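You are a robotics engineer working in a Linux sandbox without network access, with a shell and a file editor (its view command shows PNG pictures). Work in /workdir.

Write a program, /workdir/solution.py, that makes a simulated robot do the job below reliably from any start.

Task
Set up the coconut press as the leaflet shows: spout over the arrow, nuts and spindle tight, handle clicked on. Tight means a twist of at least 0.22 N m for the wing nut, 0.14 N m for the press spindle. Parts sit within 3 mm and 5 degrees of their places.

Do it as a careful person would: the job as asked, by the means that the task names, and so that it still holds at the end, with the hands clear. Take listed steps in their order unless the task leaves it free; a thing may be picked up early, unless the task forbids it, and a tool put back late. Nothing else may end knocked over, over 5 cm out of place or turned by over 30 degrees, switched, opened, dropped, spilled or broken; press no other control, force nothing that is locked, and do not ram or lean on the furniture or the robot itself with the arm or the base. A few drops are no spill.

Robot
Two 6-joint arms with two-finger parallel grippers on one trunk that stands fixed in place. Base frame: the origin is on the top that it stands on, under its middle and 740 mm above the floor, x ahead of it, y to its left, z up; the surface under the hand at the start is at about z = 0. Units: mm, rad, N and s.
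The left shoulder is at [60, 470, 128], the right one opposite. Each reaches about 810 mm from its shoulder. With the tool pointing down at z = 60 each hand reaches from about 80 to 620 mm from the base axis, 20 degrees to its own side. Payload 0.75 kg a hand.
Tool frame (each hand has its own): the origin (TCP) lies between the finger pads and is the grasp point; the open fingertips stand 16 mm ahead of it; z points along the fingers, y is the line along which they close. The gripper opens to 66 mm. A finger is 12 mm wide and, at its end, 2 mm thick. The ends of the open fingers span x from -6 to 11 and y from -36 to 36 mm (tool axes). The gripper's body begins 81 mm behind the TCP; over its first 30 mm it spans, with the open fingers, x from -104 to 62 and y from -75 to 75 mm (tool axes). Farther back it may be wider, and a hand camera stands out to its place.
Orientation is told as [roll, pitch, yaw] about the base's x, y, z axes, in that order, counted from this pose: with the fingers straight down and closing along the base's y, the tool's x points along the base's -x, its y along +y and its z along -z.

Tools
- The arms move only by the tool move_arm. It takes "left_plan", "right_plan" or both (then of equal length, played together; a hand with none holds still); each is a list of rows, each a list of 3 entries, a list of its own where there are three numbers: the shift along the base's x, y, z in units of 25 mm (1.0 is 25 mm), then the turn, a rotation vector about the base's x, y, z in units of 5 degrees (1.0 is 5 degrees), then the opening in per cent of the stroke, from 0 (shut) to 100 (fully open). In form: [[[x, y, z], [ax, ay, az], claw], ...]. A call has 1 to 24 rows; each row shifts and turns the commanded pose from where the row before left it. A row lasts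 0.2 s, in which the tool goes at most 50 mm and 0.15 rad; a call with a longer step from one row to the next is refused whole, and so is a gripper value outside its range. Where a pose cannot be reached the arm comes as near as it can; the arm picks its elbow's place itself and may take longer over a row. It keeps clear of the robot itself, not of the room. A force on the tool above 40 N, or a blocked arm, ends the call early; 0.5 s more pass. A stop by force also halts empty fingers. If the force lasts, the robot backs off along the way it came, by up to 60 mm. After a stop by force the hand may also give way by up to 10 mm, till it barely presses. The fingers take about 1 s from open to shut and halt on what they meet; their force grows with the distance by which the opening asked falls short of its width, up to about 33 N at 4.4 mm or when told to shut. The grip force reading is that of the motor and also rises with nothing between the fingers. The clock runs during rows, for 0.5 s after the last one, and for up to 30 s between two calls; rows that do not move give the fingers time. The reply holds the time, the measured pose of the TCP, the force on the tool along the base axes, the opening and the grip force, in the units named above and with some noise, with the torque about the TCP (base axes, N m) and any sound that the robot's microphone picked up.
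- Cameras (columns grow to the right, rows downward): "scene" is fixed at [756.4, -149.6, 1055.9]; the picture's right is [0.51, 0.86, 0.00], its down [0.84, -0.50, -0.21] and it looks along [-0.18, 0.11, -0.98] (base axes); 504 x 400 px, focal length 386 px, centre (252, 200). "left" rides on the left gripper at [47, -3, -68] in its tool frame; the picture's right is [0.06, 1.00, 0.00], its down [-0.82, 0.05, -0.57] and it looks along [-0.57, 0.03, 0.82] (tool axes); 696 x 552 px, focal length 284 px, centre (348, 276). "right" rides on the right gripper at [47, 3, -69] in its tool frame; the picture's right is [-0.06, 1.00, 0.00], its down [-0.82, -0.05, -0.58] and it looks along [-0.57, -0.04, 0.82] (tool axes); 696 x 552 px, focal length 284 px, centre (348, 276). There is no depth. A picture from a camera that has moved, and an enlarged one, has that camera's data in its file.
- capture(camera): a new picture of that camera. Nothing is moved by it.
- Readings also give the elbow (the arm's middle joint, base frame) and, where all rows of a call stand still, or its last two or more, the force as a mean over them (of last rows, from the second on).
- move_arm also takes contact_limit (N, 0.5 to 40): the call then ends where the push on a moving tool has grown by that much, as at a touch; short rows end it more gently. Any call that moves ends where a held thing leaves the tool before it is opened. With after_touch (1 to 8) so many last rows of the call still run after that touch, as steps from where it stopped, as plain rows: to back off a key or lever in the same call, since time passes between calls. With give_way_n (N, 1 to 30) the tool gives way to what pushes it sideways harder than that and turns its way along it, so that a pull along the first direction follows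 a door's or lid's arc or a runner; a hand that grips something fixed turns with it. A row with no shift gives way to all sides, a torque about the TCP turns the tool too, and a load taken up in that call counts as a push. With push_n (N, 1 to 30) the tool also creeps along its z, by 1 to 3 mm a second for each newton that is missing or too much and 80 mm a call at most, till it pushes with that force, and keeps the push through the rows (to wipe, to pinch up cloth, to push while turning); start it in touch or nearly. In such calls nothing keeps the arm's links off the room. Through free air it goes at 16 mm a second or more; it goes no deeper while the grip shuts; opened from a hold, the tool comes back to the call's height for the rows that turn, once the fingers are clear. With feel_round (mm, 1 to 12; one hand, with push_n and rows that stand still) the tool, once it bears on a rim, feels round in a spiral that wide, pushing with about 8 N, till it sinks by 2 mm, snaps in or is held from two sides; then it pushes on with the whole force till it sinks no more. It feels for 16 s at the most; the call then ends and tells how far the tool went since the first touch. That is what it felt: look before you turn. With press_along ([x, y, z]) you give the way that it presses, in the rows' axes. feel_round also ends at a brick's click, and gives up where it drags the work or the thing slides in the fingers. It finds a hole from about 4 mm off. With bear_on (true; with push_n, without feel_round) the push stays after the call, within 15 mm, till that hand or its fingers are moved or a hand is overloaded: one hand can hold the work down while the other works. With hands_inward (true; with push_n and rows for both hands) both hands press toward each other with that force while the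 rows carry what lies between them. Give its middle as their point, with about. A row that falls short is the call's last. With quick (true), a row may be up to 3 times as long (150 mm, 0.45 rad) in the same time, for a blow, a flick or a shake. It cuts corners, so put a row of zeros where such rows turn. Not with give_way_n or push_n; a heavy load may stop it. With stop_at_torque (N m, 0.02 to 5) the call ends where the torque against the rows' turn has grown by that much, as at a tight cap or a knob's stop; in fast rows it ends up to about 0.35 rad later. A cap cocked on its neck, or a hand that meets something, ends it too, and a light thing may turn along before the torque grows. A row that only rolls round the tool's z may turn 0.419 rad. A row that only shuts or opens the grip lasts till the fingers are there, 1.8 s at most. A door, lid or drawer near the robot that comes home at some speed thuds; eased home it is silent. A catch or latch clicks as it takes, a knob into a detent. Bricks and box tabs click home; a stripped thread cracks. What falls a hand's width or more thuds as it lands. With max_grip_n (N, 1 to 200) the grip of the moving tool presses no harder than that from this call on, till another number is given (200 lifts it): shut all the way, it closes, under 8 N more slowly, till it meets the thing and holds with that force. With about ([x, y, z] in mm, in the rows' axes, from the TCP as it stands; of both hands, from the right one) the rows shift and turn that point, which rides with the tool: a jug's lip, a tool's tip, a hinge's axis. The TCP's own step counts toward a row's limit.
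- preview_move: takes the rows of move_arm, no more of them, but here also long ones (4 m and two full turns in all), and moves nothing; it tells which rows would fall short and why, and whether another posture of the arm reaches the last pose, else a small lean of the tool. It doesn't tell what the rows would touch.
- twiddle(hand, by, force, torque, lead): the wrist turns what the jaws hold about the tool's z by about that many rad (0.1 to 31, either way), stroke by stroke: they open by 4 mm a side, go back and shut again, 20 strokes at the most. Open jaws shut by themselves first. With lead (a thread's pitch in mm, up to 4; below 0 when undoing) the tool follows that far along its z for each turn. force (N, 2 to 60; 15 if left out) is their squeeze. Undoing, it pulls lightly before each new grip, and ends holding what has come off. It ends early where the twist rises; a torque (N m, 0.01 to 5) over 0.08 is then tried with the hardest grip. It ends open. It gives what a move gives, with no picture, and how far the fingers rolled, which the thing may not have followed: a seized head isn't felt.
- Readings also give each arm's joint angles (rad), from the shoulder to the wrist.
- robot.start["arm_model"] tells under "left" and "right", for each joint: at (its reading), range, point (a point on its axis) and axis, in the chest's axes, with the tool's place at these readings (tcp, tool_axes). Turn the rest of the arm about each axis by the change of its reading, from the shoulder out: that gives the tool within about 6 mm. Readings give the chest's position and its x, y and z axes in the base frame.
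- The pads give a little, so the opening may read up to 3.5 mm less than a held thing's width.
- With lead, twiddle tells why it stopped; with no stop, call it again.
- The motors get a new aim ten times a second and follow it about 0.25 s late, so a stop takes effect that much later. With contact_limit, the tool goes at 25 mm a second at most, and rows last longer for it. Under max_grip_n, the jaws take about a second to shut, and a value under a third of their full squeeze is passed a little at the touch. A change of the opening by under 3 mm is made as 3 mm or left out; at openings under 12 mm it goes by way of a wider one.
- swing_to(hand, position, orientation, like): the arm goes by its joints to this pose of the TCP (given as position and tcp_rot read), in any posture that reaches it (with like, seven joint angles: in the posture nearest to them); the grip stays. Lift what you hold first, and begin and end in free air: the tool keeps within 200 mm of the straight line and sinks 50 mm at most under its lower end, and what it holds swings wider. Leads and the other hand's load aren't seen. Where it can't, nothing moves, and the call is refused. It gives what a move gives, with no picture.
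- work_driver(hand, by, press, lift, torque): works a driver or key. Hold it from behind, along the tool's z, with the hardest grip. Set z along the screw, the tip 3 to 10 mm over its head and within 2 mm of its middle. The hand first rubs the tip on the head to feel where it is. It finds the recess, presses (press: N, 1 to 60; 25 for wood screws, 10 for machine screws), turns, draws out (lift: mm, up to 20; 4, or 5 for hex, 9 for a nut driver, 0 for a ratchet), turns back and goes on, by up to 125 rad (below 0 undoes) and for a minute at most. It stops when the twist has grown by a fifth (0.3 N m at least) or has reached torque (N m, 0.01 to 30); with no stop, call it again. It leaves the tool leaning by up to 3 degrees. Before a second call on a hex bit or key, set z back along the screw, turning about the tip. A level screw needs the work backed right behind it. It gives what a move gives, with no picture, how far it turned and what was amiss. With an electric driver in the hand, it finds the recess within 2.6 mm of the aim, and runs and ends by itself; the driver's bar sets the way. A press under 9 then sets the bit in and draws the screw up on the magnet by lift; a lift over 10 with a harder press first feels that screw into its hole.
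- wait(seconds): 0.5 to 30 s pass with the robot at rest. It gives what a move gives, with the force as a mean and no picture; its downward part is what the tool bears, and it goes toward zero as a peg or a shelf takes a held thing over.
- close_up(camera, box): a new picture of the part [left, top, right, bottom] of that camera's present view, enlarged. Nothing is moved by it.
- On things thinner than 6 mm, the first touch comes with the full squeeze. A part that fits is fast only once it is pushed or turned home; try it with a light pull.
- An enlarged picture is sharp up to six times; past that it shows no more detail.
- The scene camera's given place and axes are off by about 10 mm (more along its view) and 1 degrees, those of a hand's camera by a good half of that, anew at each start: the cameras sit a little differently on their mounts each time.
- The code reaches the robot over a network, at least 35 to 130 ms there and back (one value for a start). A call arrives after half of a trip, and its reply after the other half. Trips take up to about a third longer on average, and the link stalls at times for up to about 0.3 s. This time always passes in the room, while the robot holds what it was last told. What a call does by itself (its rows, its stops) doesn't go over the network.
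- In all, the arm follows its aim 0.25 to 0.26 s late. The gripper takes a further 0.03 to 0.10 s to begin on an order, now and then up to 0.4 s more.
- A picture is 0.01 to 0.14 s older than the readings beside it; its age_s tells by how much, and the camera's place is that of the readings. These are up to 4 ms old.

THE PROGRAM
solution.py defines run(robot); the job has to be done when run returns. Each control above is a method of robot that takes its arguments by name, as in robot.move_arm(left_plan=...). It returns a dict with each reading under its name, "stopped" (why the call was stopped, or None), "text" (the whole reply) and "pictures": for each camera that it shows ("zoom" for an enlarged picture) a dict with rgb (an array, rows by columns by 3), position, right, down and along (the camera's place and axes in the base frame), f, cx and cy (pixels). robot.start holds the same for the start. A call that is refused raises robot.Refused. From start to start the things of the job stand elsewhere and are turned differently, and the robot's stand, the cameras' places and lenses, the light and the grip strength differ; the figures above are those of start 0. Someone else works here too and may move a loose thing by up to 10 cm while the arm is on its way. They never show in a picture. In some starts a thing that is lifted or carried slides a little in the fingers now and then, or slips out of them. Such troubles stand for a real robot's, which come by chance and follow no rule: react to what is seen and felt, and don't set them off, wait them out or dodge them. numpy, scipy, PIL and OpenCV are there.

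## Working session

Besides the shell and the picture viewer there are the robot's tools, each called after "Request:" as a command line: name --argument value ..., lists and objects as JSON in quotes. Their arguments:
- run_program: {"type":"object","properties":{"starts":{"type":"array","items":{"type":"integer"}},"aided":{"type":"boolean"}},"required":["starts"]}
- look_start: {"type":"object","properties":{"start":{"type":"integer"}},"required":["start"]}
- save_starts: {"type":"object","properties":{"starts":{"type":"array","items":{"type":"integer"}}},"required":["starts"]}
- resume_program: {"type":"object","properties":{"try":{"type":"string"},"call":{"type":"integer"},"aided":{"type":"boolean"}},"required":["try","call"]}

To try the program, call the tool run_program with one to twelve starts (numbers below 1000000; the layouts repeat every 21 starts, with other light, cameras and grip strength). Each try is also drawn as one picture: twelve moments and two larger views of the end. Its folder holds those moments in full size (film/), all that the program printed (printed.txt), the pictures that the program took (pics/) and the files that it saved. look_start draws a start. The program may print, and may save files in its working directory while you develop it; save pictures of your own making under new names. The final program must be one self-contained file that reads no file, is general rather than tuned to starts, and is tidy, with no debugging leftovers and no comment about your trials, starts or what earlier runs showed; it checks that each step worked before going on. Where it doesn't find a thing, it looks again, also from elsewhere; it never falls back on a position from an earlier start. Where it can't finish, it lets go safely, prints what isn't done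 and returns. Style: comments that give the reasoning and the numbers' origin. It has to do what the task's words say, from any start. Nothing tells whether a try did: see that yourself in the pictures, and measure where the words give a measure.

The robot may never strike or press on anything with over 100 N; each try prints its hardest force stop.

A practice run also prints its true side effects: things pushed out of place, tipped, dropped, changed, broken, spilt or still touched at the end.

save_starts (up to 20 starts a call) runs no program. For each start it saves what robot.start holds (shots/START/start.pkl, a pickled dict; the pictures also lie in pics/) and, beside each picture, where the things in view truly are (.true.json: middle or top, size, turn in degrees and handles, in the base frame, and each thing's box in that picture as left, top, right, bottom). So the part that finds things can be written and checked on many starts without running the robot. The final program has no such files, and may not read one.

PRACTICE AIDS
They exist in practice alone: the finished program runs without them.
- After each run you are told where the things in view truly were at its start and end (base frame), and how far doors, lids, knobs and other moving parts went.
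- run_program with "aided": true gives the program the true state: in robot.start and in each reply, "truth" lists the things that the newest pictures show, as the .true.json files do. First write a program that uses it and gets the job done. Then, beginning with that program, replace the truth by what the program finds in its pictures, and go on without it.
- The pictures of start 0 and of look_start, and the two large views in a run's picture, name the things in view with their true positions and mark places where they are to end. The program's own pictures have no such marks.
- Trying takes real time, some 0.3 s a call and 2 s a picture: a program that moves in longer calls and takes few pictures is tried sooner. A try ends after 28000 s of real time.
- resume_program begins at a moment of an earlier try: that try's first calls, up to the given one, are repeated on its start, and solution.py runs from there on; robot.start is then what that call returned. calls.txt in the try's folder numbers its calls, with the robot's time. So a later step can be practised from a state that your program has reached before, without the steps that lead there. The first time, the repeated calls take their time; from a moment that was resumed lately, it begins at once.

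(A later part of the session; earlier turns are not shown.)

View /workdir/runs/061_start44/film.png

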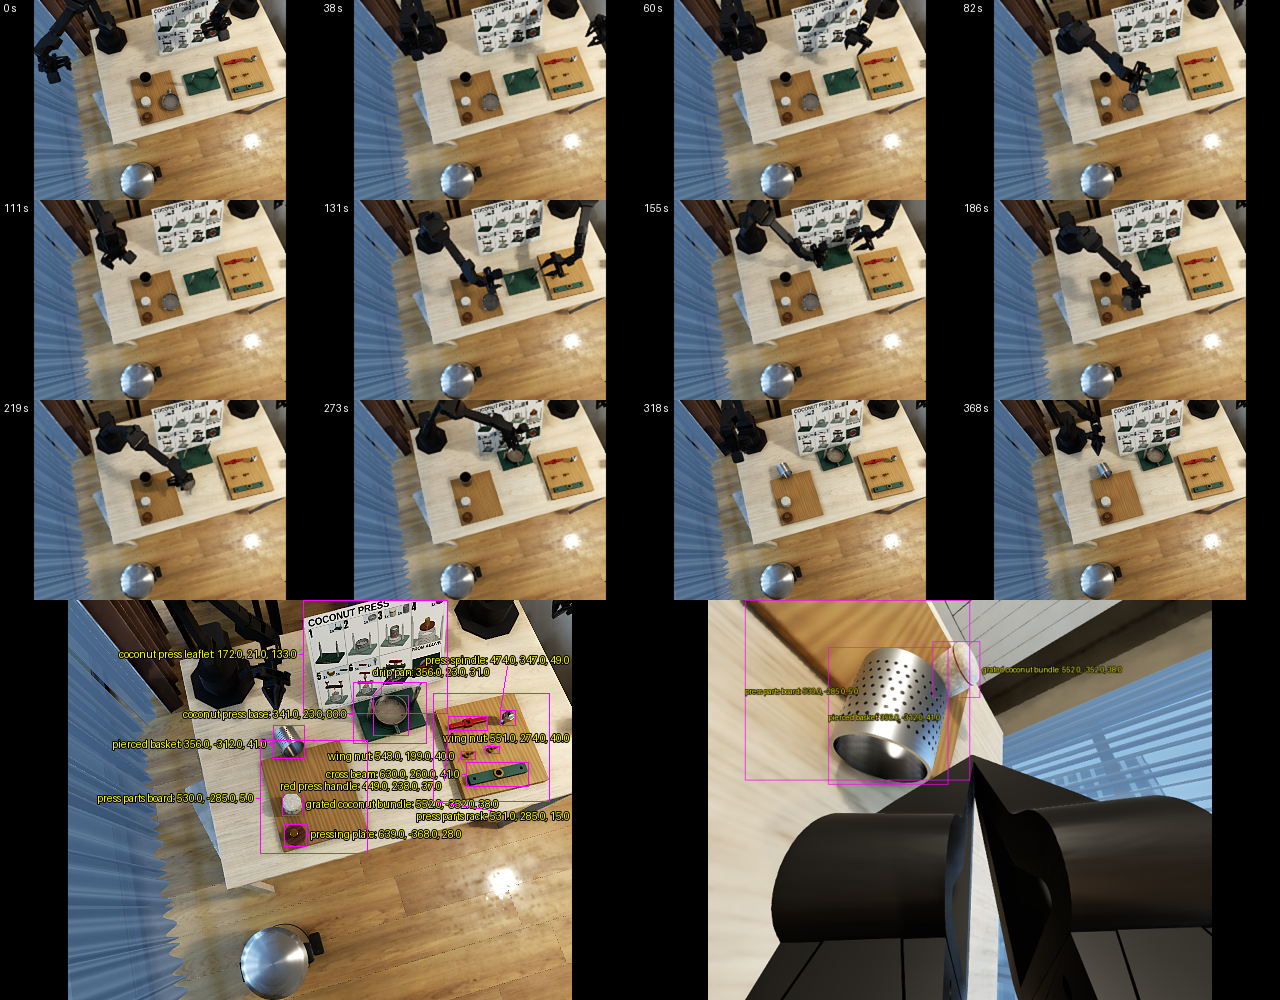

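```bash
cd /workdir && wc -l src/*.py && ls dev runs | tail -60
```

```text
   105 src/a_geometry.py
   306 src/b_shapes.py
   163 src/c_vision.py
   154 src/d_filter.py
   233 src/e_arm.py
   174 src/f_bench.py
   209 src/g_plan.py
   427 src/h_job.py
   365 src/i_press.py
  2136 total
034_start9
035_start7
036_start7
037_start7
038_start7
039_start6
040_start1
040_start10
040_start12
040_start14
040_start15
040_start16
040_start17
040_start18
040_start19
040_start21
040_start23
040_start26
041_start15
042_start10
042_start12
042_start19
042_start24
043_start22
043_start25
043_start27
043_start28
043_start29
043_start30
043_start32
043_start34
044_start27
045_start27
046_start27
047_start22
048_start22
049_start22
050_start22
051_start22
052_start22
053_start22
054_start31
054_start33
055_start22
056_start22
057_start22
058_start22
059_start22
060_start35
060_start36
060_start37
060_start38
060_start39
060_start40
060_start42
060_start43
061_start44
061_start45
061_start46
061_start47
```

```bash
cd /workdir && cat src/e_arm.py
```

```text
# ---------------------------------------------------------------- the arms

OPEN = 65.9
# How far each joint's aim has to lead before friction lets it move; from sweeps in small steps.
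FRICTION = np.array([6.5, 14., 5., 3., 3., 7.]) * 1e-3
# The joints' stiffness in N mm per rad; from how far the tool gives under a known push.
STIFFNESS = np.array([45., 265., 227., 10., 37., 10.]) * 1e3
# What the joint offsets don't explain of the tool's true pose; it changes along the way.
STRAY = spread(.2, .2, .7, .7)


def reading(reply, side):
    axes = Rotation.from_euler('xyz', reply[side + '_tcp_rot']).as_matrix() @ np.diag([-1., 1., -1.])
    return frame(axes, reply[side + '_position'])


class Camera(Body):
    def __init__(self, known, name, parent, place, covariance, picture):
        super().__init__(known, parent, place, covariance)
        self.name, self.nominal, self.wide = name, place, picture


class Arm:
    """Moves the true tool, as the filter knows it, against friction and sag."""

    def __init__(self, robot, side, known):
        self.robot, self.side, start = robot, side, robot.start
        self.stand = Body(known, None, np.eye(4), spread(.25, .25, 5., 4.))
        self.links = Linkage(known, self.stand, start['arm_model'][side], np.array(start['chest position']))
        self.tool = Body(known, self.links, np.eye(4), STRAY)
        picture = Picture(start['pictures'][side])
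        self.camera = Camera(known, side, self.tool, inv(reading(start, side)) @ picture.read,
                             spread(.4, .4, 4., 6.), picture)
        self.held, self.width, self.opening = None, 0., OPEN  # a thing, its width in the grip, the gap that frees it
        self.claw, self.sounds = 100., ''
        self.take_reply(start)
        self.sag = np.array([0., -.018, -.011, 0., -.002, 0.])  # a first guess, which every free move mends
        self.aim = self.links.q + self.sag

    def take_pose(self, T):
        step = numbers(inv(self.links.tool(self.links.q)) @ T)
        self.links.q = self.links.angles(T)
        way = norm(step[3:]) + 200 * norm(step[:3])
        if way > .5:
            keep = np.exp(-way / 250)
            self.tool.place = motion(keep * numbers(self.tool.place))
            # The second term is the step of the joints' encoders.
            self.tool.loosen((1 - keep ** 2) * STRAY + spread(.04, .04, .25, .25), keep)

    def take_reply(self, reply):
        self.take_pose(reading(reply, self.side))
        self.gap, self.force = reply[self.side + '_finger_gap'], np.array(reply[self.side + '_ft_force'])
        self.twist = -np.array(reply[self.side + '_torque']) @ self.links.tool(self.links.q)[:3, 2]
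        self.stopped = reply.get('stopped')
        self.sounds += str(reply.get('heard', ''))

    def pose(self):
        return self.tool.pose()

    def angles(self, T):
        """The readings at which the true tool stands at T."""
        return self.links.angles(inv(self.stand.pose()) @ T @ inv(self.tool.place)) - self.links.offsets

    def pose_at(self, q):
        return self.stand.pose() @ self.links.tool(q + self.links.offsets) @ self.tool.place

    def carrying(self, T):
        """The tool's pose that brings the held thing to T."""
        return T @ inv(self.held.place)

    def slack(self, q):
        """The least that any joint has left, in rad, to its limit, a straight elbow or a straight wrist."""
        low, high = self.links.limits.T
        return min((q - low).min(), (high - q).min(), q[2] - .2, q[4] - .25)

    def raised(self, T, z):
        """The pose T lifted to at least the height z, and drawn toward the shoulder till it is in reach."""
        T = shift(z=max(z - T[2, 3], 0)) @ T
        wrist = apply(T, (0, 0, -self.links.lengths[2])) - apply(self.stand.pose(), self.links.shoulder)
        over = norm(wrist[:2]) - np.sqrt(max((self.links.lengths[:2].sum() - 10) ** 2 - wrist[2] ** 2, 0))
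        return shift(*-unit(wrist[:2]) * max(over, 0)) @ T

    def rows(self, aims):
        rows = []
        for aim in aims:
            A, B = self.links.tool(self.aim), self.links.tool(aim)
            turn = A[:3, :3] @ numbers(inv(A) @ B)[:3]
            rows.append([((B - A)[:3, 3] / 25).tolist(), (turn / (5 * DEG)).tolist(), self.claw])
            self.aim = aim
        return rows

    def dense(self, aims, pace):
        """The aims with more between them, so that no row is longer than pace mm or 0.14 rad."""
        dense = []
        for a, b in zip([self.aim, *aims], aims):
            n = 1
            while True:
                path = np.linspace(a, b, n + 1)
                tools = [self.links.tool(q) for q in path]
                steps = np.array([numbers(inv(A) @ B) for A, B in zip(tools, tools[1:])])
                over = max(norm(steps[:, 3:], axis=1).max() / pace, norm(steps[:, :3], axis=1).max() / .14)
                if over <= 1:
                    break
                n = max(n + 1, int(n * over))
            dense += list(path[1:])
        return dense

    def play(self, aims, pace=30., **options):
        return self.send(self.dense(aims, pace), **options)

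    def send(self, aims, **options):
        """Sends a row for each aim. True if all of them ran."""
        for k in range(0, len(aims), 24):
            reply = self.robot.move_arm(**{self.side + '_plan': self.rows(aims[k:k + 24])}, **options)
            self.take_reply(reply)
            if self.stopped or 'out of reach' in reply['text'] or 'push_n' in options:
                self.anchor()
            if self.stopped:
                return False
        return True

    def lead(self, path):
        """The aims that make the joints follow a path of readings."""
        path = np.array(path)
        rate = np.diff(path, axis=0, prepend=[self.links.q]) * len(path)
        return path + self.sag + FRICTION * np.clip(rate / .002, -1, 1)

    def give(self, force):
        """How far the aims have to lie beyond the readings for the tool to press with this force."""
        return self.links.twists().T @ np.r_[np.cross(self.pose()[:3, 3], force), force] / STIFFNESS

    def follow(self, path, pace=30., free=True):
        """Goes through a path of readings. In free air the miss at the end mends the sag."""
        aims = self.lead(path)
        if not self.play(aims, pace):
            raise Trouble(f'the {self.side} arm was {self.stopped}')
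        if free:
            driven = np.abs(aims[-1] - path[-1] - self.sag) > .9 * FRICTION
            self.sag += driven * np.clip(.7 * (path[-1] - self.links.q), -.02, .02)

    def straight(self, goal, start=None):
        start = self.pose() if start is None else start
        step = numbers(inv(start) @ goal)
        n = 1 + int(max(norm(step[3:]) / 15, norm(step[:3]) / .1))
        return [self.angles(between(start, goal, k / n)) for k in range(1, n + 1)]

    def line(self, goal, pace=15., free=True):
        self.follow(self.straight(goal), pace, free)

    def settle(self, goal, body=None, within=(1., 1.5, 1., 2.), tries=8):
        """Brings the tool, or a body that it holds, to the goal. within: tilt, yaw (deg), level, height (mm).

        A joint that moves lands about 0.002 rad off, so each step moves only those joints that
        gain more than that; for the last millimetre these are mostly the wrist's.
        """
        body, scale = body or self.tool, np.sqrt(np.diag(spread(*within)))
        for attempt in range(tries + 1):
            at = body.pose()
            miss = np.r_[at[:3, :3] @ numbers(inv(at) @ goal)[:3], (goal - at)[:3, 3]] / scale
            worst = max(norm(miss[:2]), abs(miss[2]), norm(miss[3:5]), abs(miss[5]))
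            if worst <= 1 or attempt == tries:
                return worst <= 1
            J = adjoint(shift(*-at[:3, 3])) @ self.links.twists() / scale[:, None]
            steps = []
            for choice in range(1, 64):
                moving = (choice >> np.arange(6)) % 2
                step = np.linalg.lstsq(J * moving, miss, rcond=None)[0] * moving
                steps.append((norm(J @ step - miss) ** 2 + norm(J * moving * .002) ** 2, step))
            step = min(steps, key=lambda s: s[0])[1]
            self.follow([self.links.q + step / max(np.abs(step).max() / .15, 1)])

    def anchor(self):
        """Aims at where the arm stands. Rows only add to the aim, and a stop leaves it unknown."""
        self.aim = self.links.q + self.sag
        T = self.links.tool(self.aim)
        orientation = Rotation.from_matrix(T[:3, :3] @ np.diag([-1., 1., -1.])).as_euler('xyz')
        try:
            reply = self.robot.swing_to(hand=self.side, position=T[:3, 3].tolist(), orientation=orientation.tolist())
            self.take_reply(reply | {'stopped': self.stopped})
        except self.robot.Refused:
            self.aim = self.links.q.copy()  # what the robot says it aims at after a stop

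    def press(self, force, rows, **options):
        """Has the robot press down for so many rows."""
        self.send([self.aim] * rows, push_n=force, press_along=[0, 0, -1], **options)

    def drag(self, T, way):
        """Comes down to touch at T and moves on by way. With the aim 4 mm too low, it presses with about 3 N."""
        self.line(shift(z=16) @ T, 8.)
        for z in (16, 5, 1.5):
            self.settle(shift(z=z) @ T, within=(2., 3., 2., 1.))
        start, lead = self.pose(), (T[2, 3] - 4 - self.pose()[2, 3]) * UP
        for _ in range(16):
            self.line(shift(*lead) @ start, 3., free=False)
            miss = (way + (start - self.pose())[:3, 3]) * (1, 1, 0)
            if miss @ unit(way) < .4:
                break
            lead += .6 * miss + .5 * unit(way)
        self.relax()

    def rolled(self, angle, step=.4):
        """The aims that turn the last joint alone, by step for each row."""
        return list(self.aim + np.outer(np.linspace(0, angle, 2 + int(abs(angle) / step))[1:], np.eye(6)[5]))

    def roll(self, angle, step=.4, **options):
        return self.send(self.rolled(angle, step), **options)

    def relax(self):
        """Takes the load off the tool, so that it doesn't spring when the fingers open."""
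        self.play([self.links.q + self.sag])

    def grip(self, gap, then=(), **options):
        """Opens or shuts the fingers, and then goes through these aims."""
        self.claw = float(np.clip(100 * gap / OPEN, 0, 100))
        self.send([self.aim, *then], **options)

    def solids(self, q=None, gap=None):
        """The fingers, the hand and the two links with their poses."""
        q = self.links.q if q is None else q
        frames = [self.stand.pose() @ F for F in self.links.frames(q + self.links.offsets)]
        fingers, T = finger_shape(round(self.gap if gap is None else gap, 1)), frames[-1] @ self.tool.place
        return [(fingers, T), (HAND, T), (LINK, frames[1]), (LINK, frames[2])]


def pointing(yaw, lean=0.):
    """A tool pose at the origin: fingers down and turned by yaw, their tips leaning ahead by lean.

    The lean is about the line along which they close, so the pads stay upright; the hand's
    camera is on the low side.
    """
    return spin(2, yaw) @ spin(1, np.pi - lean)
```

```bash
cd /workdir && cat src/g_plan.py src/h_job.py
```

```text
# ---------------------------------------------------------------- planning

class Room:
    """What one arm has to keep clear of."""

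    def __init__(self, bench, arm, moved=None, alone=False):
        """moved: other poses for some things, None for those that are gone. alone: the other arm will give way."""
        poses = {thing: thing.pose() for thing in bench.things if thing.found and thing is not arm.held}
        self.arm, self.solids = arm, [(t.shape, T) for t, T in (poses | (moved or {})).items() if T is not None]
        if not alone:
            self.solids += [solid for other in bench.arms if other is not arm for solid in other.solids()]
        # A plan keeps some 4 mm of reach and of room in hand for how the thing comes to sit in the fingers.
        self.least_slack, self.least_room = (.07, 3.) if arm.held else (.15, 7.)

    def distance(self, shape, T):
        return min(apart(shape, T, *solid) for solid in self.solids)

    def clearance(self, q, gap=None, loaded=False):
        """The room round the arm. The fingers are known best, so they get 6 mm for free; the links lose 5."""
        solids = self.arm.solids(q, gap)
        if loaded:
            solids.append((self.arm.held.shape, solids[0][1] @ self.arm.held.place))
        return min(min(self.distance(shape, T), apply(T, shape.skin)[:, 2].min()) + bonus
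                   for (shape, T), bonus in zip(solids, (6, 0, -5, -5, 6)))

    def strain(self, poses):
        """A cost for being near the end of the reach or of a joint in these poses; inf beyond them."""
        angles = [self.arm.angles(T) for T in poses]
        slack = min(self.arm.slack(q) for q in angles)
        return 3 * max(.5 - slack, 0) + .1 * abs(angles[0][5]) if slack > self.least_slack else np.inf

    def best(self, choices, gap, limit=np.inf):
        """Of the choices (cost, poses of the tool, anything) the cheapest that the arm can do, or None."""
        ranked = sorted(((cost + self.strain(poses), k) for k, (cost, poses, _) in enumerate(choices)))
        best = None
        for cost, k in ranked:
            if cost >= limit:
                break
            room = np.inf
            for T in choices[k][1]:
                room = min(room, self.clearance(self.arm.angles(T), gap)) if room > self.least_room else room
            cost += .1 * max(15 - room, 0)
            if room > self.least_room and cost < limit:
                limit, best = cost, (cost, choices[k][2])
        return best

    def route(self, goal):
        """Up, across and down to the goal, as low as leaves 22 mm: three paths of readings."""
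        arm, start, routes = self.arm, self.arm.pose(), []
        loaded = arm.held is not None
        ends = [(T[:3, 3], self.clearance(arm.angles(T), loaded=loaded)) for T in (start, goal)]
        for z in range(int(min(start[2, 3], goal[2, 3])), 380, 25):
            a, b = (T if z <= T[2, 3] else arm.raised(T, z) for T in (start, goal))
            qa, qb = arm.angles(a), arm.angles(b)
            legs = [arm.straight(a), list(np.linspace(qa, qb, 2 + int(np.abs(qb - qa).max() / .06))[1:]),
                    arm.straight(goal, b)]
            if min(arm.slack(q) for q in legs[0][1:] + legs[1] + legs[2]) < -.05:
                continue
            spare = np.inf
            for q in legs[0] + legs[1] + legs[2]:
                at = arm.pose_at(q)[:3, 3]
                # Near its ends the way can't have more room than they have.
                wanted = min(22., *(room - 2 + .1 * norm(at - p) for p, room in ends))
                spare = min(spare, self.clearance(q, loaded=loaded) - wanted)
                if spare < -12:
                    break
            routes.append((spare, legs))
            if spare >= 0:
                break
        spare, legs = max(routes, key=lambda r: r[0], default=(-np.inf, None))
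        if spare < -12:
            raise Trouble(f'the {arm.side} arm finds no free way')
        return legs


class Hold:
    """The ways to grip a thing.

    point: what comes between the pads, depth mm behind the fingers' ends. width: the thing's
    thickness there. play: how much wider the fingers come. closing: the turns about the point's
    vertical, with 0 for closing along y. round_by: the turns of all that about the thing's axis.
    Each grasp has a cost and the tool's pose on the thing as it is taken and as it is carried.
    """

    def __init__(self, point, depth, width, play, closing=(0,), round_by=(0,), leans=(-20, 40), sideways=(0,),
                 force=200):
        def grasp(a, b, lean, side):
            # The lower finger keeps its height, and the pads' middle lies 3 mm along the tool's x.
            return (spin(2, a * DEG) @ shift(*point) @ shift(z=width / 3 * abs(side * DEG)) @ spin(2, b * DEG)
                    @ spin(0, side * DEG) @ pointing(0, lean * DEG) @ shift(-3, 0, depth - 16))

        self.width, self.opening, self.force = width, min(width + play, OPEN), force
        # A lean to the side costs most: the pads meet the faces askew and tip the thing till they lie flat.
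        self.grasps = sorted(
            ((abs(lean) / (40 if lean > 0 else 25) + abs(side) / 6, grasp(a, b, lean, side), grasp(a, b, lean, 0))
             for a in round_by for b in closing for lean in range(leans[0], leans[1] + 1, 10 if round_by[1:] else 5)
             for side in {*sideways, *np.negative(sideways)}), key=lambda g: g[0])


HOLDS = {
    'pan': Hold((50.7, 0, 19), 7, 2.7, 15, (90, -90), [a for a in range(0, 360, 15) if abs(a - 270) > 20],
                sideways=(0, 5, 10)),
    'basket': Hold((34.5, 0, 61), 9, 3, 15, (90, -90), leans=(-40, 50), sideways=(0, 5, 10)),
    # Soft food keeps a dent from about 7 N on.
    'bundle': Hold((0, 0, 45), 5, 57, 15, leans=(0, 60), force=5),
    'plate': Hold((0, 0, 26), 10, 22.2, 18, leans=(0, 50)),
    'beam': Hold((0, 0, 11), 6, 30, 16, sideways=(0, 4, 8, 12, 16)),
    'wing nut': Hold((0, 0, 17), 8, 38, 14, (90,), leans=(-50, 60)),  # by the ends of its wings
    'spindle': Hold((0, 0, 66), 7, 31.5, 16, round_by=(0, 30, 60), leans=(-50, 60)),  # its collar has 12 lobes
    'handle': Hold((0, 0, 10), 5, 24, 16),
}


def twins(period):
    """The turns about its z that leave a thing as it is."""
    return [spin(2, a) for a in np.arange(0, 2 * np.pi - .01, period or 15 * DEG)]


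def lifted(T, *heights):
    return [shift(z=z) @ T for z in heights]


class Thread:
    """pitch in mm, tight in N m. To run it down the fingers grip at the height grip.

    lock: the height, turn and gap at which they bear on it without relying on friction.
    """

    def __init__(self, pitch, tight, stroke, grip, lock):
        self.pitch, self.tight, self.stroke, self.grip, self.lock = pitch, tight, stroke, grip, lock


class Seat:
    """A thing's place, in the frame of the first of the marks: the things that show where it is.

    Heights count from the final one. mouth: where the thing enters. rise: where it is clear of the
    posts. release: where the fingers let go. within: the tilt, yaw (deg) and offset (mm) that still
    enter. way: 'slide' it in, 'feel' for the hole, or 'drop' it the last bit.
    """

    def __init__(self, marks, place, period, mouth, rise, within, release=0., way='slide', thread=None):
        self.marks, self.place, self.period, self.mouth, self.rise = marks, place, period, mouth, rise
        self.within, self.release, self.way, self.thread = (*within, 1.5), release, way, thread
        self.parent = marks[0] if marks else None

    def pose(self):
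        return self.parent.pose() @ self.place if self.parent else self.place

    def goals(self):
        return [self.pose() @ S for S in twins(self.period)]

    def miss(self, thing):
        """How the thing stands against its place: tilt and yaw (deg), offset of its middle and height (mm)."""
        T = inv(self.pose()) @ thing.pose()
        middle = apply(T, (0, 0, thing.shape.bounds[1][2] / 2))
        return tilt_of(T) / DEG, wrap(yaw_of(T), self.period) / DEG if self.period else 0., norm(middle[:2]), T[2, 3]


def lift_of(thing, T):
    """How far a thing is lifted straight from the pose T."""
    if thing.at_seat(T[:3, 3]):
        return thing.seat.rise - (T - thing.seat.pose())[2, 3]
    return SPINDLE_SUNK + 11 if thing.name == 'spindle' else 20


def plan_transfer(bench, thing, start, seat):
    """The arm, the grasp and its number with which to take the thing from the pose start to the seat, or None."""
    hold, lift, limit, plan = HOLDS[thing.name], lift_of(thing, start), np.inf, None
    for arm in bench.arms:
        here, there = Room(bench, arm, {thing: start}, alone=True), Room(bench, arm, {thing: None}, alone=True)
        for number, (cost, taken, carried) in enumerate(hold.grasps):
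            if cost >= limit:
                break
            cost += .5 * thing.grasps_tried.count((arm.side, number))  # what failed once may fail again
            takes = [(cost, lifted(start @ S @ taken, 0, lift), S @ taken) for S in twins(thing.period)]
            puts = [(0., lifted(goal @ carried, seat.release, seat.rise), None) for goal in seat.goals()]
            least = min(there.strain(poses) for _, poses, _ in puts)
            take = least < np.inf and here.best(takes, hold.opening, limit - least)
            put = take and there.best(puts, hold.width + 10, limit - take[0])
            if put:
                limit, plan = take[0] + put[0], (arm, take[1], number)
    return plan


def free_places(bench, thing, near):
    """Seats on the table, the board or the rack with room all round the thing, the nearest first."""
    if thing is bench.spindle:  # it would not stand on its nose
        yield Seat([bench.rack], shift(60, 60, RACK_TOP - SPINDLE_SUNK), 0, SPINDLE_SUNK, 35, (1., 10., .6))
        return
    others = [t for t in bench.things if t.found and t is not thing]
    grid = [(x, y) for x in range(300, 541, 40) for y in range(-440, 441, 40)]
    for x, y in sorted(grid, key=lambda spot: norm(spot - near)):
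        T = bench.resting(thing, x, y, np.pi / 2)[0]
        on = [slab for slab in (bench.board, bench.rack)
              if (np.abs(apply(inv(slab.pose()) @ T, thing.shape.skin)[:, :2]) < (125, 145)).all()]
        if all(apart(thing.shape, T, t.shape, t.pose()) > (15 if t in (bench.board, bench.rack) else 30)
               for t in others if t not in on):
            yield Seat([], T, thing.period, 0, 25, (2., 10., 4.))


def plan_stopover(bench, thing):
    """Where no single grip serves both ends: a place on the way, with the plan to get there."""
    near = (thing.pose()[:2, 3] + 2 * thing.seat.pose()[:2, 3]) / 3
    for place in itertools.islice(free_places(bench, thing, near), 25):
        plan = plan_transfer(bench, thing, thing.pose(), place)
        if plan and plan_transfer(bench, thing, place.pose(), thing.seat):
            return place, plan
    thing.found = False  # it may not have been the thing at all
    raise Trouble(f'the {thing.name} is out of reach')


# ---------------------------------------------------------------- moving and finding

# Areas as (x0, x1, y0, y1): where the things are laid out for the job, and the whole table.
RIGHT, MIDDLE, LEFT = (310, 730, -510, -80), (230, 720, -200, 220), (370, 730, 90, 500)
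TABLE = (180, 740, -600, 600)


def corners(area):
    return np.array([(x, y, z) for x in area[:2] for y in area[2:] for z in (0, 60)], float)


def tiles(area, side):
    """The area in equal parts of at most that side."""
    xs, ys = (np.linspace(a, b, 1 + int(np.ceil((b - a) / side))) for a, b in (area[:2], area[2:]))
    return [(*x, *y) for x in zip(xs, xs[1:]) for y in zip(ys, ys[1:])]


class Looker(Bench):
    """Takes the cameras to where they see."""

    def other(self, arm):
        return self.right if arm is self.left else self.left

    def nearest(self, point):
        return min(self.arms, key=lambda arm: norm(point - arm.links.shoulder))

    def travel(self, arm, goal):
        for leg in Room(self, arm).route(goal):
            if np.abs(leg[-1] - arm.links.q).max() > .01:
                arm.follow(leg, 25. if arm.held else 40.)

    def parking(self, arm):
        """In front of the shoulder, where the arm hides little from the scene camera."""
        return shift(300, 500 * np.sign(arm.links.shoulder[1]), 260) @ pointing(0)

    def park(self, *arms):
        for arm in arms:
            if norm((arm.pose() - self.parking(arm))[:3, 3]) > 40:
                self.travel(arm, self.parking(arm))

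    def look(self, arm, thing, *marks, at=None, margin=12., least=.35, moved=None):
        """One picture by the hand's camera, enlarged on the thing. True if the thing was seen."""
        picture = self.shoot(arm.camera, thing.skin() if at is None else at, margin)
        seen = self.observe(arm.camera, picture, thing, least, moved)
        for mark in marks:
            self.observe(arm.camera, picture, mark, least=.5)
        return seen

    def viewpoints(self, arm, point, distance, leans=(20, 40)):
        """Poses of the tool, within reach, from which its camera sees the point just past the fingertips."""
        leans = [spin(2, a * DEG) @ spin(1, -b * DEG) @ spin(2, -a * DEG) for a in range(0, 360, 30) for b in leans]
        turns = [R @ pointing(roll * DEG) for R in [np.eye(4), *leans] for roll in range(0, 360, 45)]
        poses = [shift(*point - apply(R @ arm.camera.place, distance * unit((0, -.35, 1)))) @ R for R in turns]
        return [T for T in poses if arm.slack(arm.angles(T)) > .15]

    def go_to_any(self, arm, poses, room=25):
        """Takes the arm to the first of the poses that has room and a free way. False if there is none."""
        around = Room(self, arm)
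        for T in itertools.islice((T for T in poses if around.clearance(arm.angles(T)) > room), 6):
            try:
                around.route(T)
            except Trouble:
                continue
            self.travel(arm, T)
            return True
        return False

    def watch(self, arm, thing, marks):
        """Takes the arm to where its camera tells best how the thing stands against the marks."""
        def doubt(T):
            saved = self.known.covariance.copy(), arm.links.q
            arm.links.q = arm.angles(T)
            arm.tool.loosen(STRAY, keep=0.)
            thing.loosen(spread(2., 2., 3., 3.))
            for body in (thing, *marks):
                matcher, seen = self.matcher(arm.camera, arm.camera.wide, body), inv(arm.camera.pose()) @ body.pose()
                points, _, normal = matcher.visible(seen, 4)
                J = matcher.rates(seen, points, normal)
                self.accept(arm.camera, body, seen, J.T @ J / 4)
            total = np.trace(self.known.doubt(thing, marks[0])[3:, 3:])
            self.known.covariance, arm.links.q = saved
            return total

        room = Room(self, arm)
        poses = self.viewpoints(arm, thing.pose()[:3, 3], 220, (20, 40, 60))
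        return self.go_to_any(arm, sorted((T for T in poses if room.clearance(arm.angles(T)) > 25), key=doubt))
< truncated lines 298-341 >
....scene, corners(area)) for area in (RIGHT, MIDDLE, LEFT)}
        for thing, shot, area in ((self.base, MIDDLE, (430, 640, -100, 180)), (self.rack, LEFT, (480, 620, 200, 410)),
                                  (self.board, RIGHT, (480, 620, -400, -190)),
                                  (self.leaflet, MIDDLE, (220, 360, -80, 130))):
            if not self.search(thing, [(self.scene, shots[shot], area)], (np.pi / 2, .4)):
                self.find(thing)
        right, middle, left = ([(self.scene, picture, area)] for area, picture in shots.items())
        x, y = self.rack.pose()[:2, 3]
        closer = [(self.scene, self.shoot(self.scene, corners(area)), area)
                  for area in tiles((x - 140, x + 140, y - 140, y + 140), 150)]
        for slab, things, views in ((self.board, (self.pan, self.basket, self.plate), right),
                                    (self.board, (self.bundle,), right + middle),
                                    (self.rack, (self.beam, self.handle), left),
                                    (self.rack, (self.spindle, *self.nuts), closer)):
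            for thing in things:
                if not self.search(thing, views):
                    thing.place = slab.pose()  # where a wider search will begin

    def calibrate(self, arm):
        """Looks at the base three times, each time from where the tool's true pose is least certain."""
        def doubt(T):
            here, arm.links.q = arm.links.q, arm.angles(T)
            total = np.trace(self.known.doubt(arm.tool, self.base)[3:, 3:])
            arm.links.q = here
            return total

        if not self.base.found:
            self.find(self.base)
        tried, seen = [], 0
        while seen < 3:
            poses = sorted(self.viewpoints(arm, apply(self.base.pose(), (0, 0, 50)), 280), key=doubt, reverse=True)
            # Before the first look the hand may be 25 mm from where it is read.
            poses = (T for T in poses if all(norm((T - U)[:3, 3]) > 40 for U in tried))
            if len(tried) > seen + 2 or not self.go_to_any(arm, poses, room=34):
                self.base.found = False
                raise Trouble(f'the {arm.side} camera does not show the base')
            tried.append(arm.pose())
            picture = self.shoot(arm.camera)
            seen += self.observe_fingers(arm, picture) and self.observe(arm.camera, picture, self.base, least=.5)
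        self.park(arm)

    def arrow_turn(self):
        """0 or a half turn: on which of the base's long sides the brass arrow shows on the green paint."""
        patch = [(x, y, BASE_TOP) for x in range(-2, 3) for y in range(-65, -59)]
        for by_hand in (False, True):
            view = self.overview(self.base.skin()) if by_hand else (
                self.scene, self.shoot(self.scene, self.base.skin(), 15))
            if view and self.observe(*view, self.base):
                camera, picture = view
                seen = inv(camera.pose()) @ self.base.pose()
                spots = [picture.project(apply(seen @ spin(2, turn), patch)) for turn in (0, np.pi)]
                red = [cv2.remap(picture.log, *uv.T[:, None].astype(np.float32), cv2.INTER_LINEAR)[0].mean(0)
                       @ (1, -1, 0) for uv in spots]
                if abs(red[0] - red[1]) > .3:
                    return np.pi * np.argmax(red)
        raise Trouble('the arrow on the base was not found')


# ---------------------------------------------------------------- handling

def in_fingers(thing, twist_deg, pivot_deg, slide, across):
    """A covariance for a held thing, which pivots and slides between the pads but hardly leaves their plane."""
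    A = adjoint(inv(thing.place))
    return A @ np.diag(np.square([twist_deg * DEG, pivot_deg * DEG, twist_deg * DEG, slide, across, slide])) @ A.T


class Handler(Looker):
    """Picks things up and puts them down."""

    def see_held(self, arm, eye, *marks, at=None):
        """Has the camera of the arm eye see how the held thing sits; it may have slid in the fingers."""
        thing = arm.held
        thing.loosen(in_fingers(thing, .8, 1.2, .7, .4))
        return self.look(eye, thing, *marks, at=at, margin=20 if eye is arm else 40,
                         moved=in_fingers(thing, 5., 9., 6., 1.5))

    def check_held(self, arm, *marks, at=None):
        if arm.gap < arm.width - 5 or not self.see_held(arm, arm, *marks, at=at):
            raise Trouble(f'the {arm.held.name} is not in the hand as it was')

    def approach(self, thing, arm, grasp, opening):
        """Brings the open fingers to a grasp on the thing."""
        self.park(self.other(arm))
        arm.opening = opening
        arm.grip(opening, max_grip_n=200)
        self.travel(arm, arm.raised(thing.pose() @ grasp @ shift(z=-55), 0))
        thing.loosen(in_axes(thing.pose(), spread(4. if tilt_of(thing.pose()) > DEG else .5, 6., 3., 1.)))
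        # Someone may move it while the hand comes, so it gets a second look from close by.
        for back in (-25, 0):
            if not self.look(arm, thing, least=.42, moved=in_axes(thing.pose(), spread(2., 10., 8., 1.))):
                thing.found = False
                raise Trouble(f'the {thing.name} is not where it was')
            T = thing.pose() @ grasp @ shift(z=back)
            arm.line(T)
            arm.settle(T, within=(2., 2., 1.2, 1.5))

    def take(self, thing, arm, width):
        """Grips the thing, lifts it and sees how it sits in the hand."""
        arm.grip(0, max_grip_n=HOLDS[thing.name].force)
        if abs(arm.gap - width) > 5:
            thing.found = False
            raise Trouble(f'the fingers missed the {thing.name}')
        thing.hand_to(arm.tool)
        thing.loosen(in_fingers(thing, 3., 3., 1.2, 1.2))
        arm.held, arm.width = thing, width
        arm.line(shift(z=lift_of(thing, thing.pose())) @ arm.pose(), 8., free=False)
        self.check_held(arm)

    def way_in(self, arm, seat):
        """The turn about its axis with which the held thing best goes into the seat, or None."""
        choices = [(0., lifted(arm.carrying(seat.pose() @ S), seat.release, seat.rise), S) for S in twins(seat.period)]
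        best = Room(self, arm).best(choices, arm.gap)

    def lower(self, arm, seat):
        """Carries the held thing over its seat and lets it down into it."""
        thing, turn, watcher = arm.held, self.way_in(arm, seat), None
        if turn is None:
            raise Trouble(f'the {thing.name} cannot be brought to its place in this grip')

        def over(z):
            return seat.pose() @ turn @ shift(z=z)

        def height():
            return seat.miss(thing)[3]

        def look():
            both = np.vstack([thing.skin(), apply(over(0), thing.shape.skin)])
            self.check_held(arm, *seat.marks, at=both)
            if watcher:
                self.see_held(arm, watcher, *seat.marks, at=both)

        def home():
            look()
            return height() < seat.release + (.8 if seat.thread else 2)

        def slide():
            """Each step mends the drift of the last. Where it meets a rim, the soft arm presses with a few N."""
            sag = arm.sag.copy()
            for z in [*(z for z in seat.mouth - np.array([-1, 2, 10, 20]) if z > seat.release + 1), seat.release - 1]:
                arm.settle(over(z), thing, seat.within, tries=4)
                if height() > z + 3:
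                    break
            arm.sag = sag  # what a touch seems to tell of it is wrong
            arm.relax()
            if home():
                return True
            if seat.marks and seat.miss(thing)[2] < 1.5:
                arm.press(3, 4)
                return home()
            return False

        def feel():
            """The spiral makes a thing creep in the fingers; only the beam, with its two studs, gets several."""
            for _ in range(4 if thing is self.beam else 1):
                before = height()
                arm.press(6 if thing is self.beam else 4, 6, feel_round=2 if thing in self.nuts else 3)
                if home():
                    return True
                if height() > before - 1:
                    break
            return False

        def drop():
            """The fingers don't fit in beside it, so it is centred where their tips clear the rim by 4 mm."""
            tips = apply(inv(thing.pose()) @ arm.pose(), finger_shape(arm.gap).skin)[:, 2].min()
            goal = seat.mouth + 4 - tips
            arm.line(arm.carrying(over(goal + 4)), 5.)
            for _ in range(4):
                look()
                if arm.settle(over(goal), thing, seat.within, tries=0):
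                    break
                arm.settle(over(goal), thing, seat.within)
            return seat.miss(thing)[2] < 2 and height() > goal - 2.5

        self.travel(arm, arm.carrying(over(seat.rise)))
        look()
        arm.line(arm.carrying(over(seat.mouth + 10)), 10.)
        for attempt in range(6):
            # The beam hides the studs from the camera of the hand that holds it.
            if seat.marks and attempt == (0 if thing is self.beam else 2):
                watcher = self.other(arm) if self.watch(self.other(arm), thing, seat.marks) else None
            arm.settle(over(seat.mouth + 6), thing, (1., seat.within[1], 1.5, 2.))
            look()
            arm.settle(over(seat.mouth + 3), thing, seat.within)
            way = 'feel' if seat.way == 'slide' and attempt in (2, 4) else seat.way
            if {'slide': slide, 'feel': feel, 'drop': drop}[way]():
                break
        else:
            raise Trouble(f'the {thing.name} does not go into its place')
        # Pan, basket and plate each have a millimetre of play, which would add up, and the handle 6 degrees.
        for _ in range(3):
            _, yaw, offset, _ = seat.miss(thing)
            if seat.marks and seat.way == 'slide' and (abs(yaw) > 2 or offset > 1.2):
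                arm.settle(over(seat.release + 1), thing, (2., 1., .6, 1.), tries=3)
                look()

    def let_go(self, arm, seat=None):
        thing = arm.held
        arm.grip(arm.opening, max_grip_n=200)
        arm.held = None
        if seat and seat.way == 'drop':
            thing.put(seat.parent, seat.place, spread(.2, 1., 3., .5))
        else:
            thing.hand_to(seat and seat.parent)
            thing.loosen(spread(2., 2., 1., 1.5))
        self.back_off(arm)

    def back_off(self, arm):
        arm.line(arm.raised(arm.pose() @ shift(z=-45), 0))

    def recover(self):
        """After a mishap: puts down what a hand still holds and takes both hands away."""
        for arm in sorted(self.arms, key=lambda arm: arm.held is not None):
            thing = arm.held
            arm.anchor()
            if thing:
                arm.line(arm.raised(arm.pose(), arm.pose()[2, 3] + 30), 8., free=False)
                thing.loosen(spread(10., 10., 5., 5.))
                if arm.gap > .3 and self.see_held(arm, arm):
                    self.set_down(arm)
                else:
                    thing.hand_to(None)
                    thing.found, arm.held = False, None
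            elif norm((arm.pose() - self.parking(arm))[:3, 3]) > 40:
                arm.grip(arm.gap + 12, max_grip_n=200)
                self.back_off(arm)
            self.park(arm)

    def set_down(self, arm):
        """Puts the held thing on a free place; failing that, straight down on whatever is under it."""
        thing = arm.held
        places = itertools.islice(free_places(self, thing, arm.pose()[:2, 3]), 40)
        for place in itertools.islice((place for place in places if self.way_in(arm, place) is not None), 2):
            try:
                self.lower(arm, place)
            except Trouble as trouble:
                print(f'Mishap: {trouble}.')
                continue
            return self.let_go(arm, place)
        for _ in range(4):  # a call goes down by 80 mm at the most
            before = arm.pose()[2, 3]
            arm.press(2, 24)
            if arm.pose()[2, 3] > before - 5:
                break
        self.let_go(arm)
        thing.found = False

    def tip_up(self, nut):
        """Takes a fallen nut by the faces of its hub and puts it down so steeply that it drops onto its foot."""
        def grasp(yaw, dip, turn, lean=0):
            """The tool on a hub at the origin, whose axis points to yaw and dip below level."""
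            return spin(2, yaw) @ spin(1, dip) @ pointing(turn * DEG, lean * DEG) @ shift(-4, 0, -13)

        lying, takes = nut.pose(), []
        arm, hub = self.nearest(lying[:3, 3]), shift(*apply(lying, (0, 0, HUB_HIGH / 2)))
        for turn, lean in itertools.product((-90, 90), range(-30, 31, 10)):
            # With all of its dip the lower finger would meet the table.
            T = hub @ grasp(np.arctan2(lying[1, 2], lying[0, 2]), (tilt_of(lying) - np.pi / 2) / 2, turn, lean)
            takes.append((abs(lean) / 10, lifted(T, 0, 20), (inv(lying) @ T, turn)))
        take = Room(self, arm, {nut: None}, alone=True).best(takes, 26)
        if not take:
            raise Trouble('the fallen wing nut is out of reach')
        on_nut, turn = take[1]
        self.approach(nut, arm, on_nut, 26)
        self.take(nut, arm, HUB_HIGH)
        # It rights itself from 48 degrees on; this leaves it at 38, and the hand 10 mm over the table.
        poses = [(number / 5, place.pose() @ shift(z=18) @ grasp(yaw * DEG, -52 * DEG, turn))
                 for number, place in zip(range(12), free_places(self, nut, lying[:2, 3])) for yaw in range(0, 360, 20)]
        put = Room(self, arm).best([(cost, lifted(T, -6, 15), T) for cost, T in poses], 20)
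        if not put:
            raise Trouble('there is no room to set the wing nut up')
        self.travel(arm, shift(z=15) @ put[1])
        arm.settle(put[1], within=(1.5, 5., 5., 3.))
        arm.press(2, 10)
        self.let_go(arm)
        self.find(nut)

    def bring(self, thing):
        """Brings the thing into its seat, if need be by way of a new grip. Gives the arm that did it."""
        for _ in range(3):
            if thing in self.nuts and tilt_of(thing.pose()) > 45 * DEG:
                self.tip_up(thing)
        for _ in range(3):
            plan = plan_transfer(self, thing, thing.pose(), thing.seat)
            place, (arm, grasp, number) = (thing.seat, plan) if plan else plan_stopover(self, thing)
            thing.grasps_tried.append((arm.side, number))
            self.approach(thing, arm, grasp, HOLDS[thing.name].opening)
            self.take(thing, arm, HOLDS[thing.name].width)
            self.lower(arm, place)
            self.let_go(arm, place)
            thing.grasps_tried.pop()
            if place is thing.seat:
                return arm
            self.look(arm, thing, margin=25)
        raise Trouble(f'no grip brings the {thing.name} to its place')
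```

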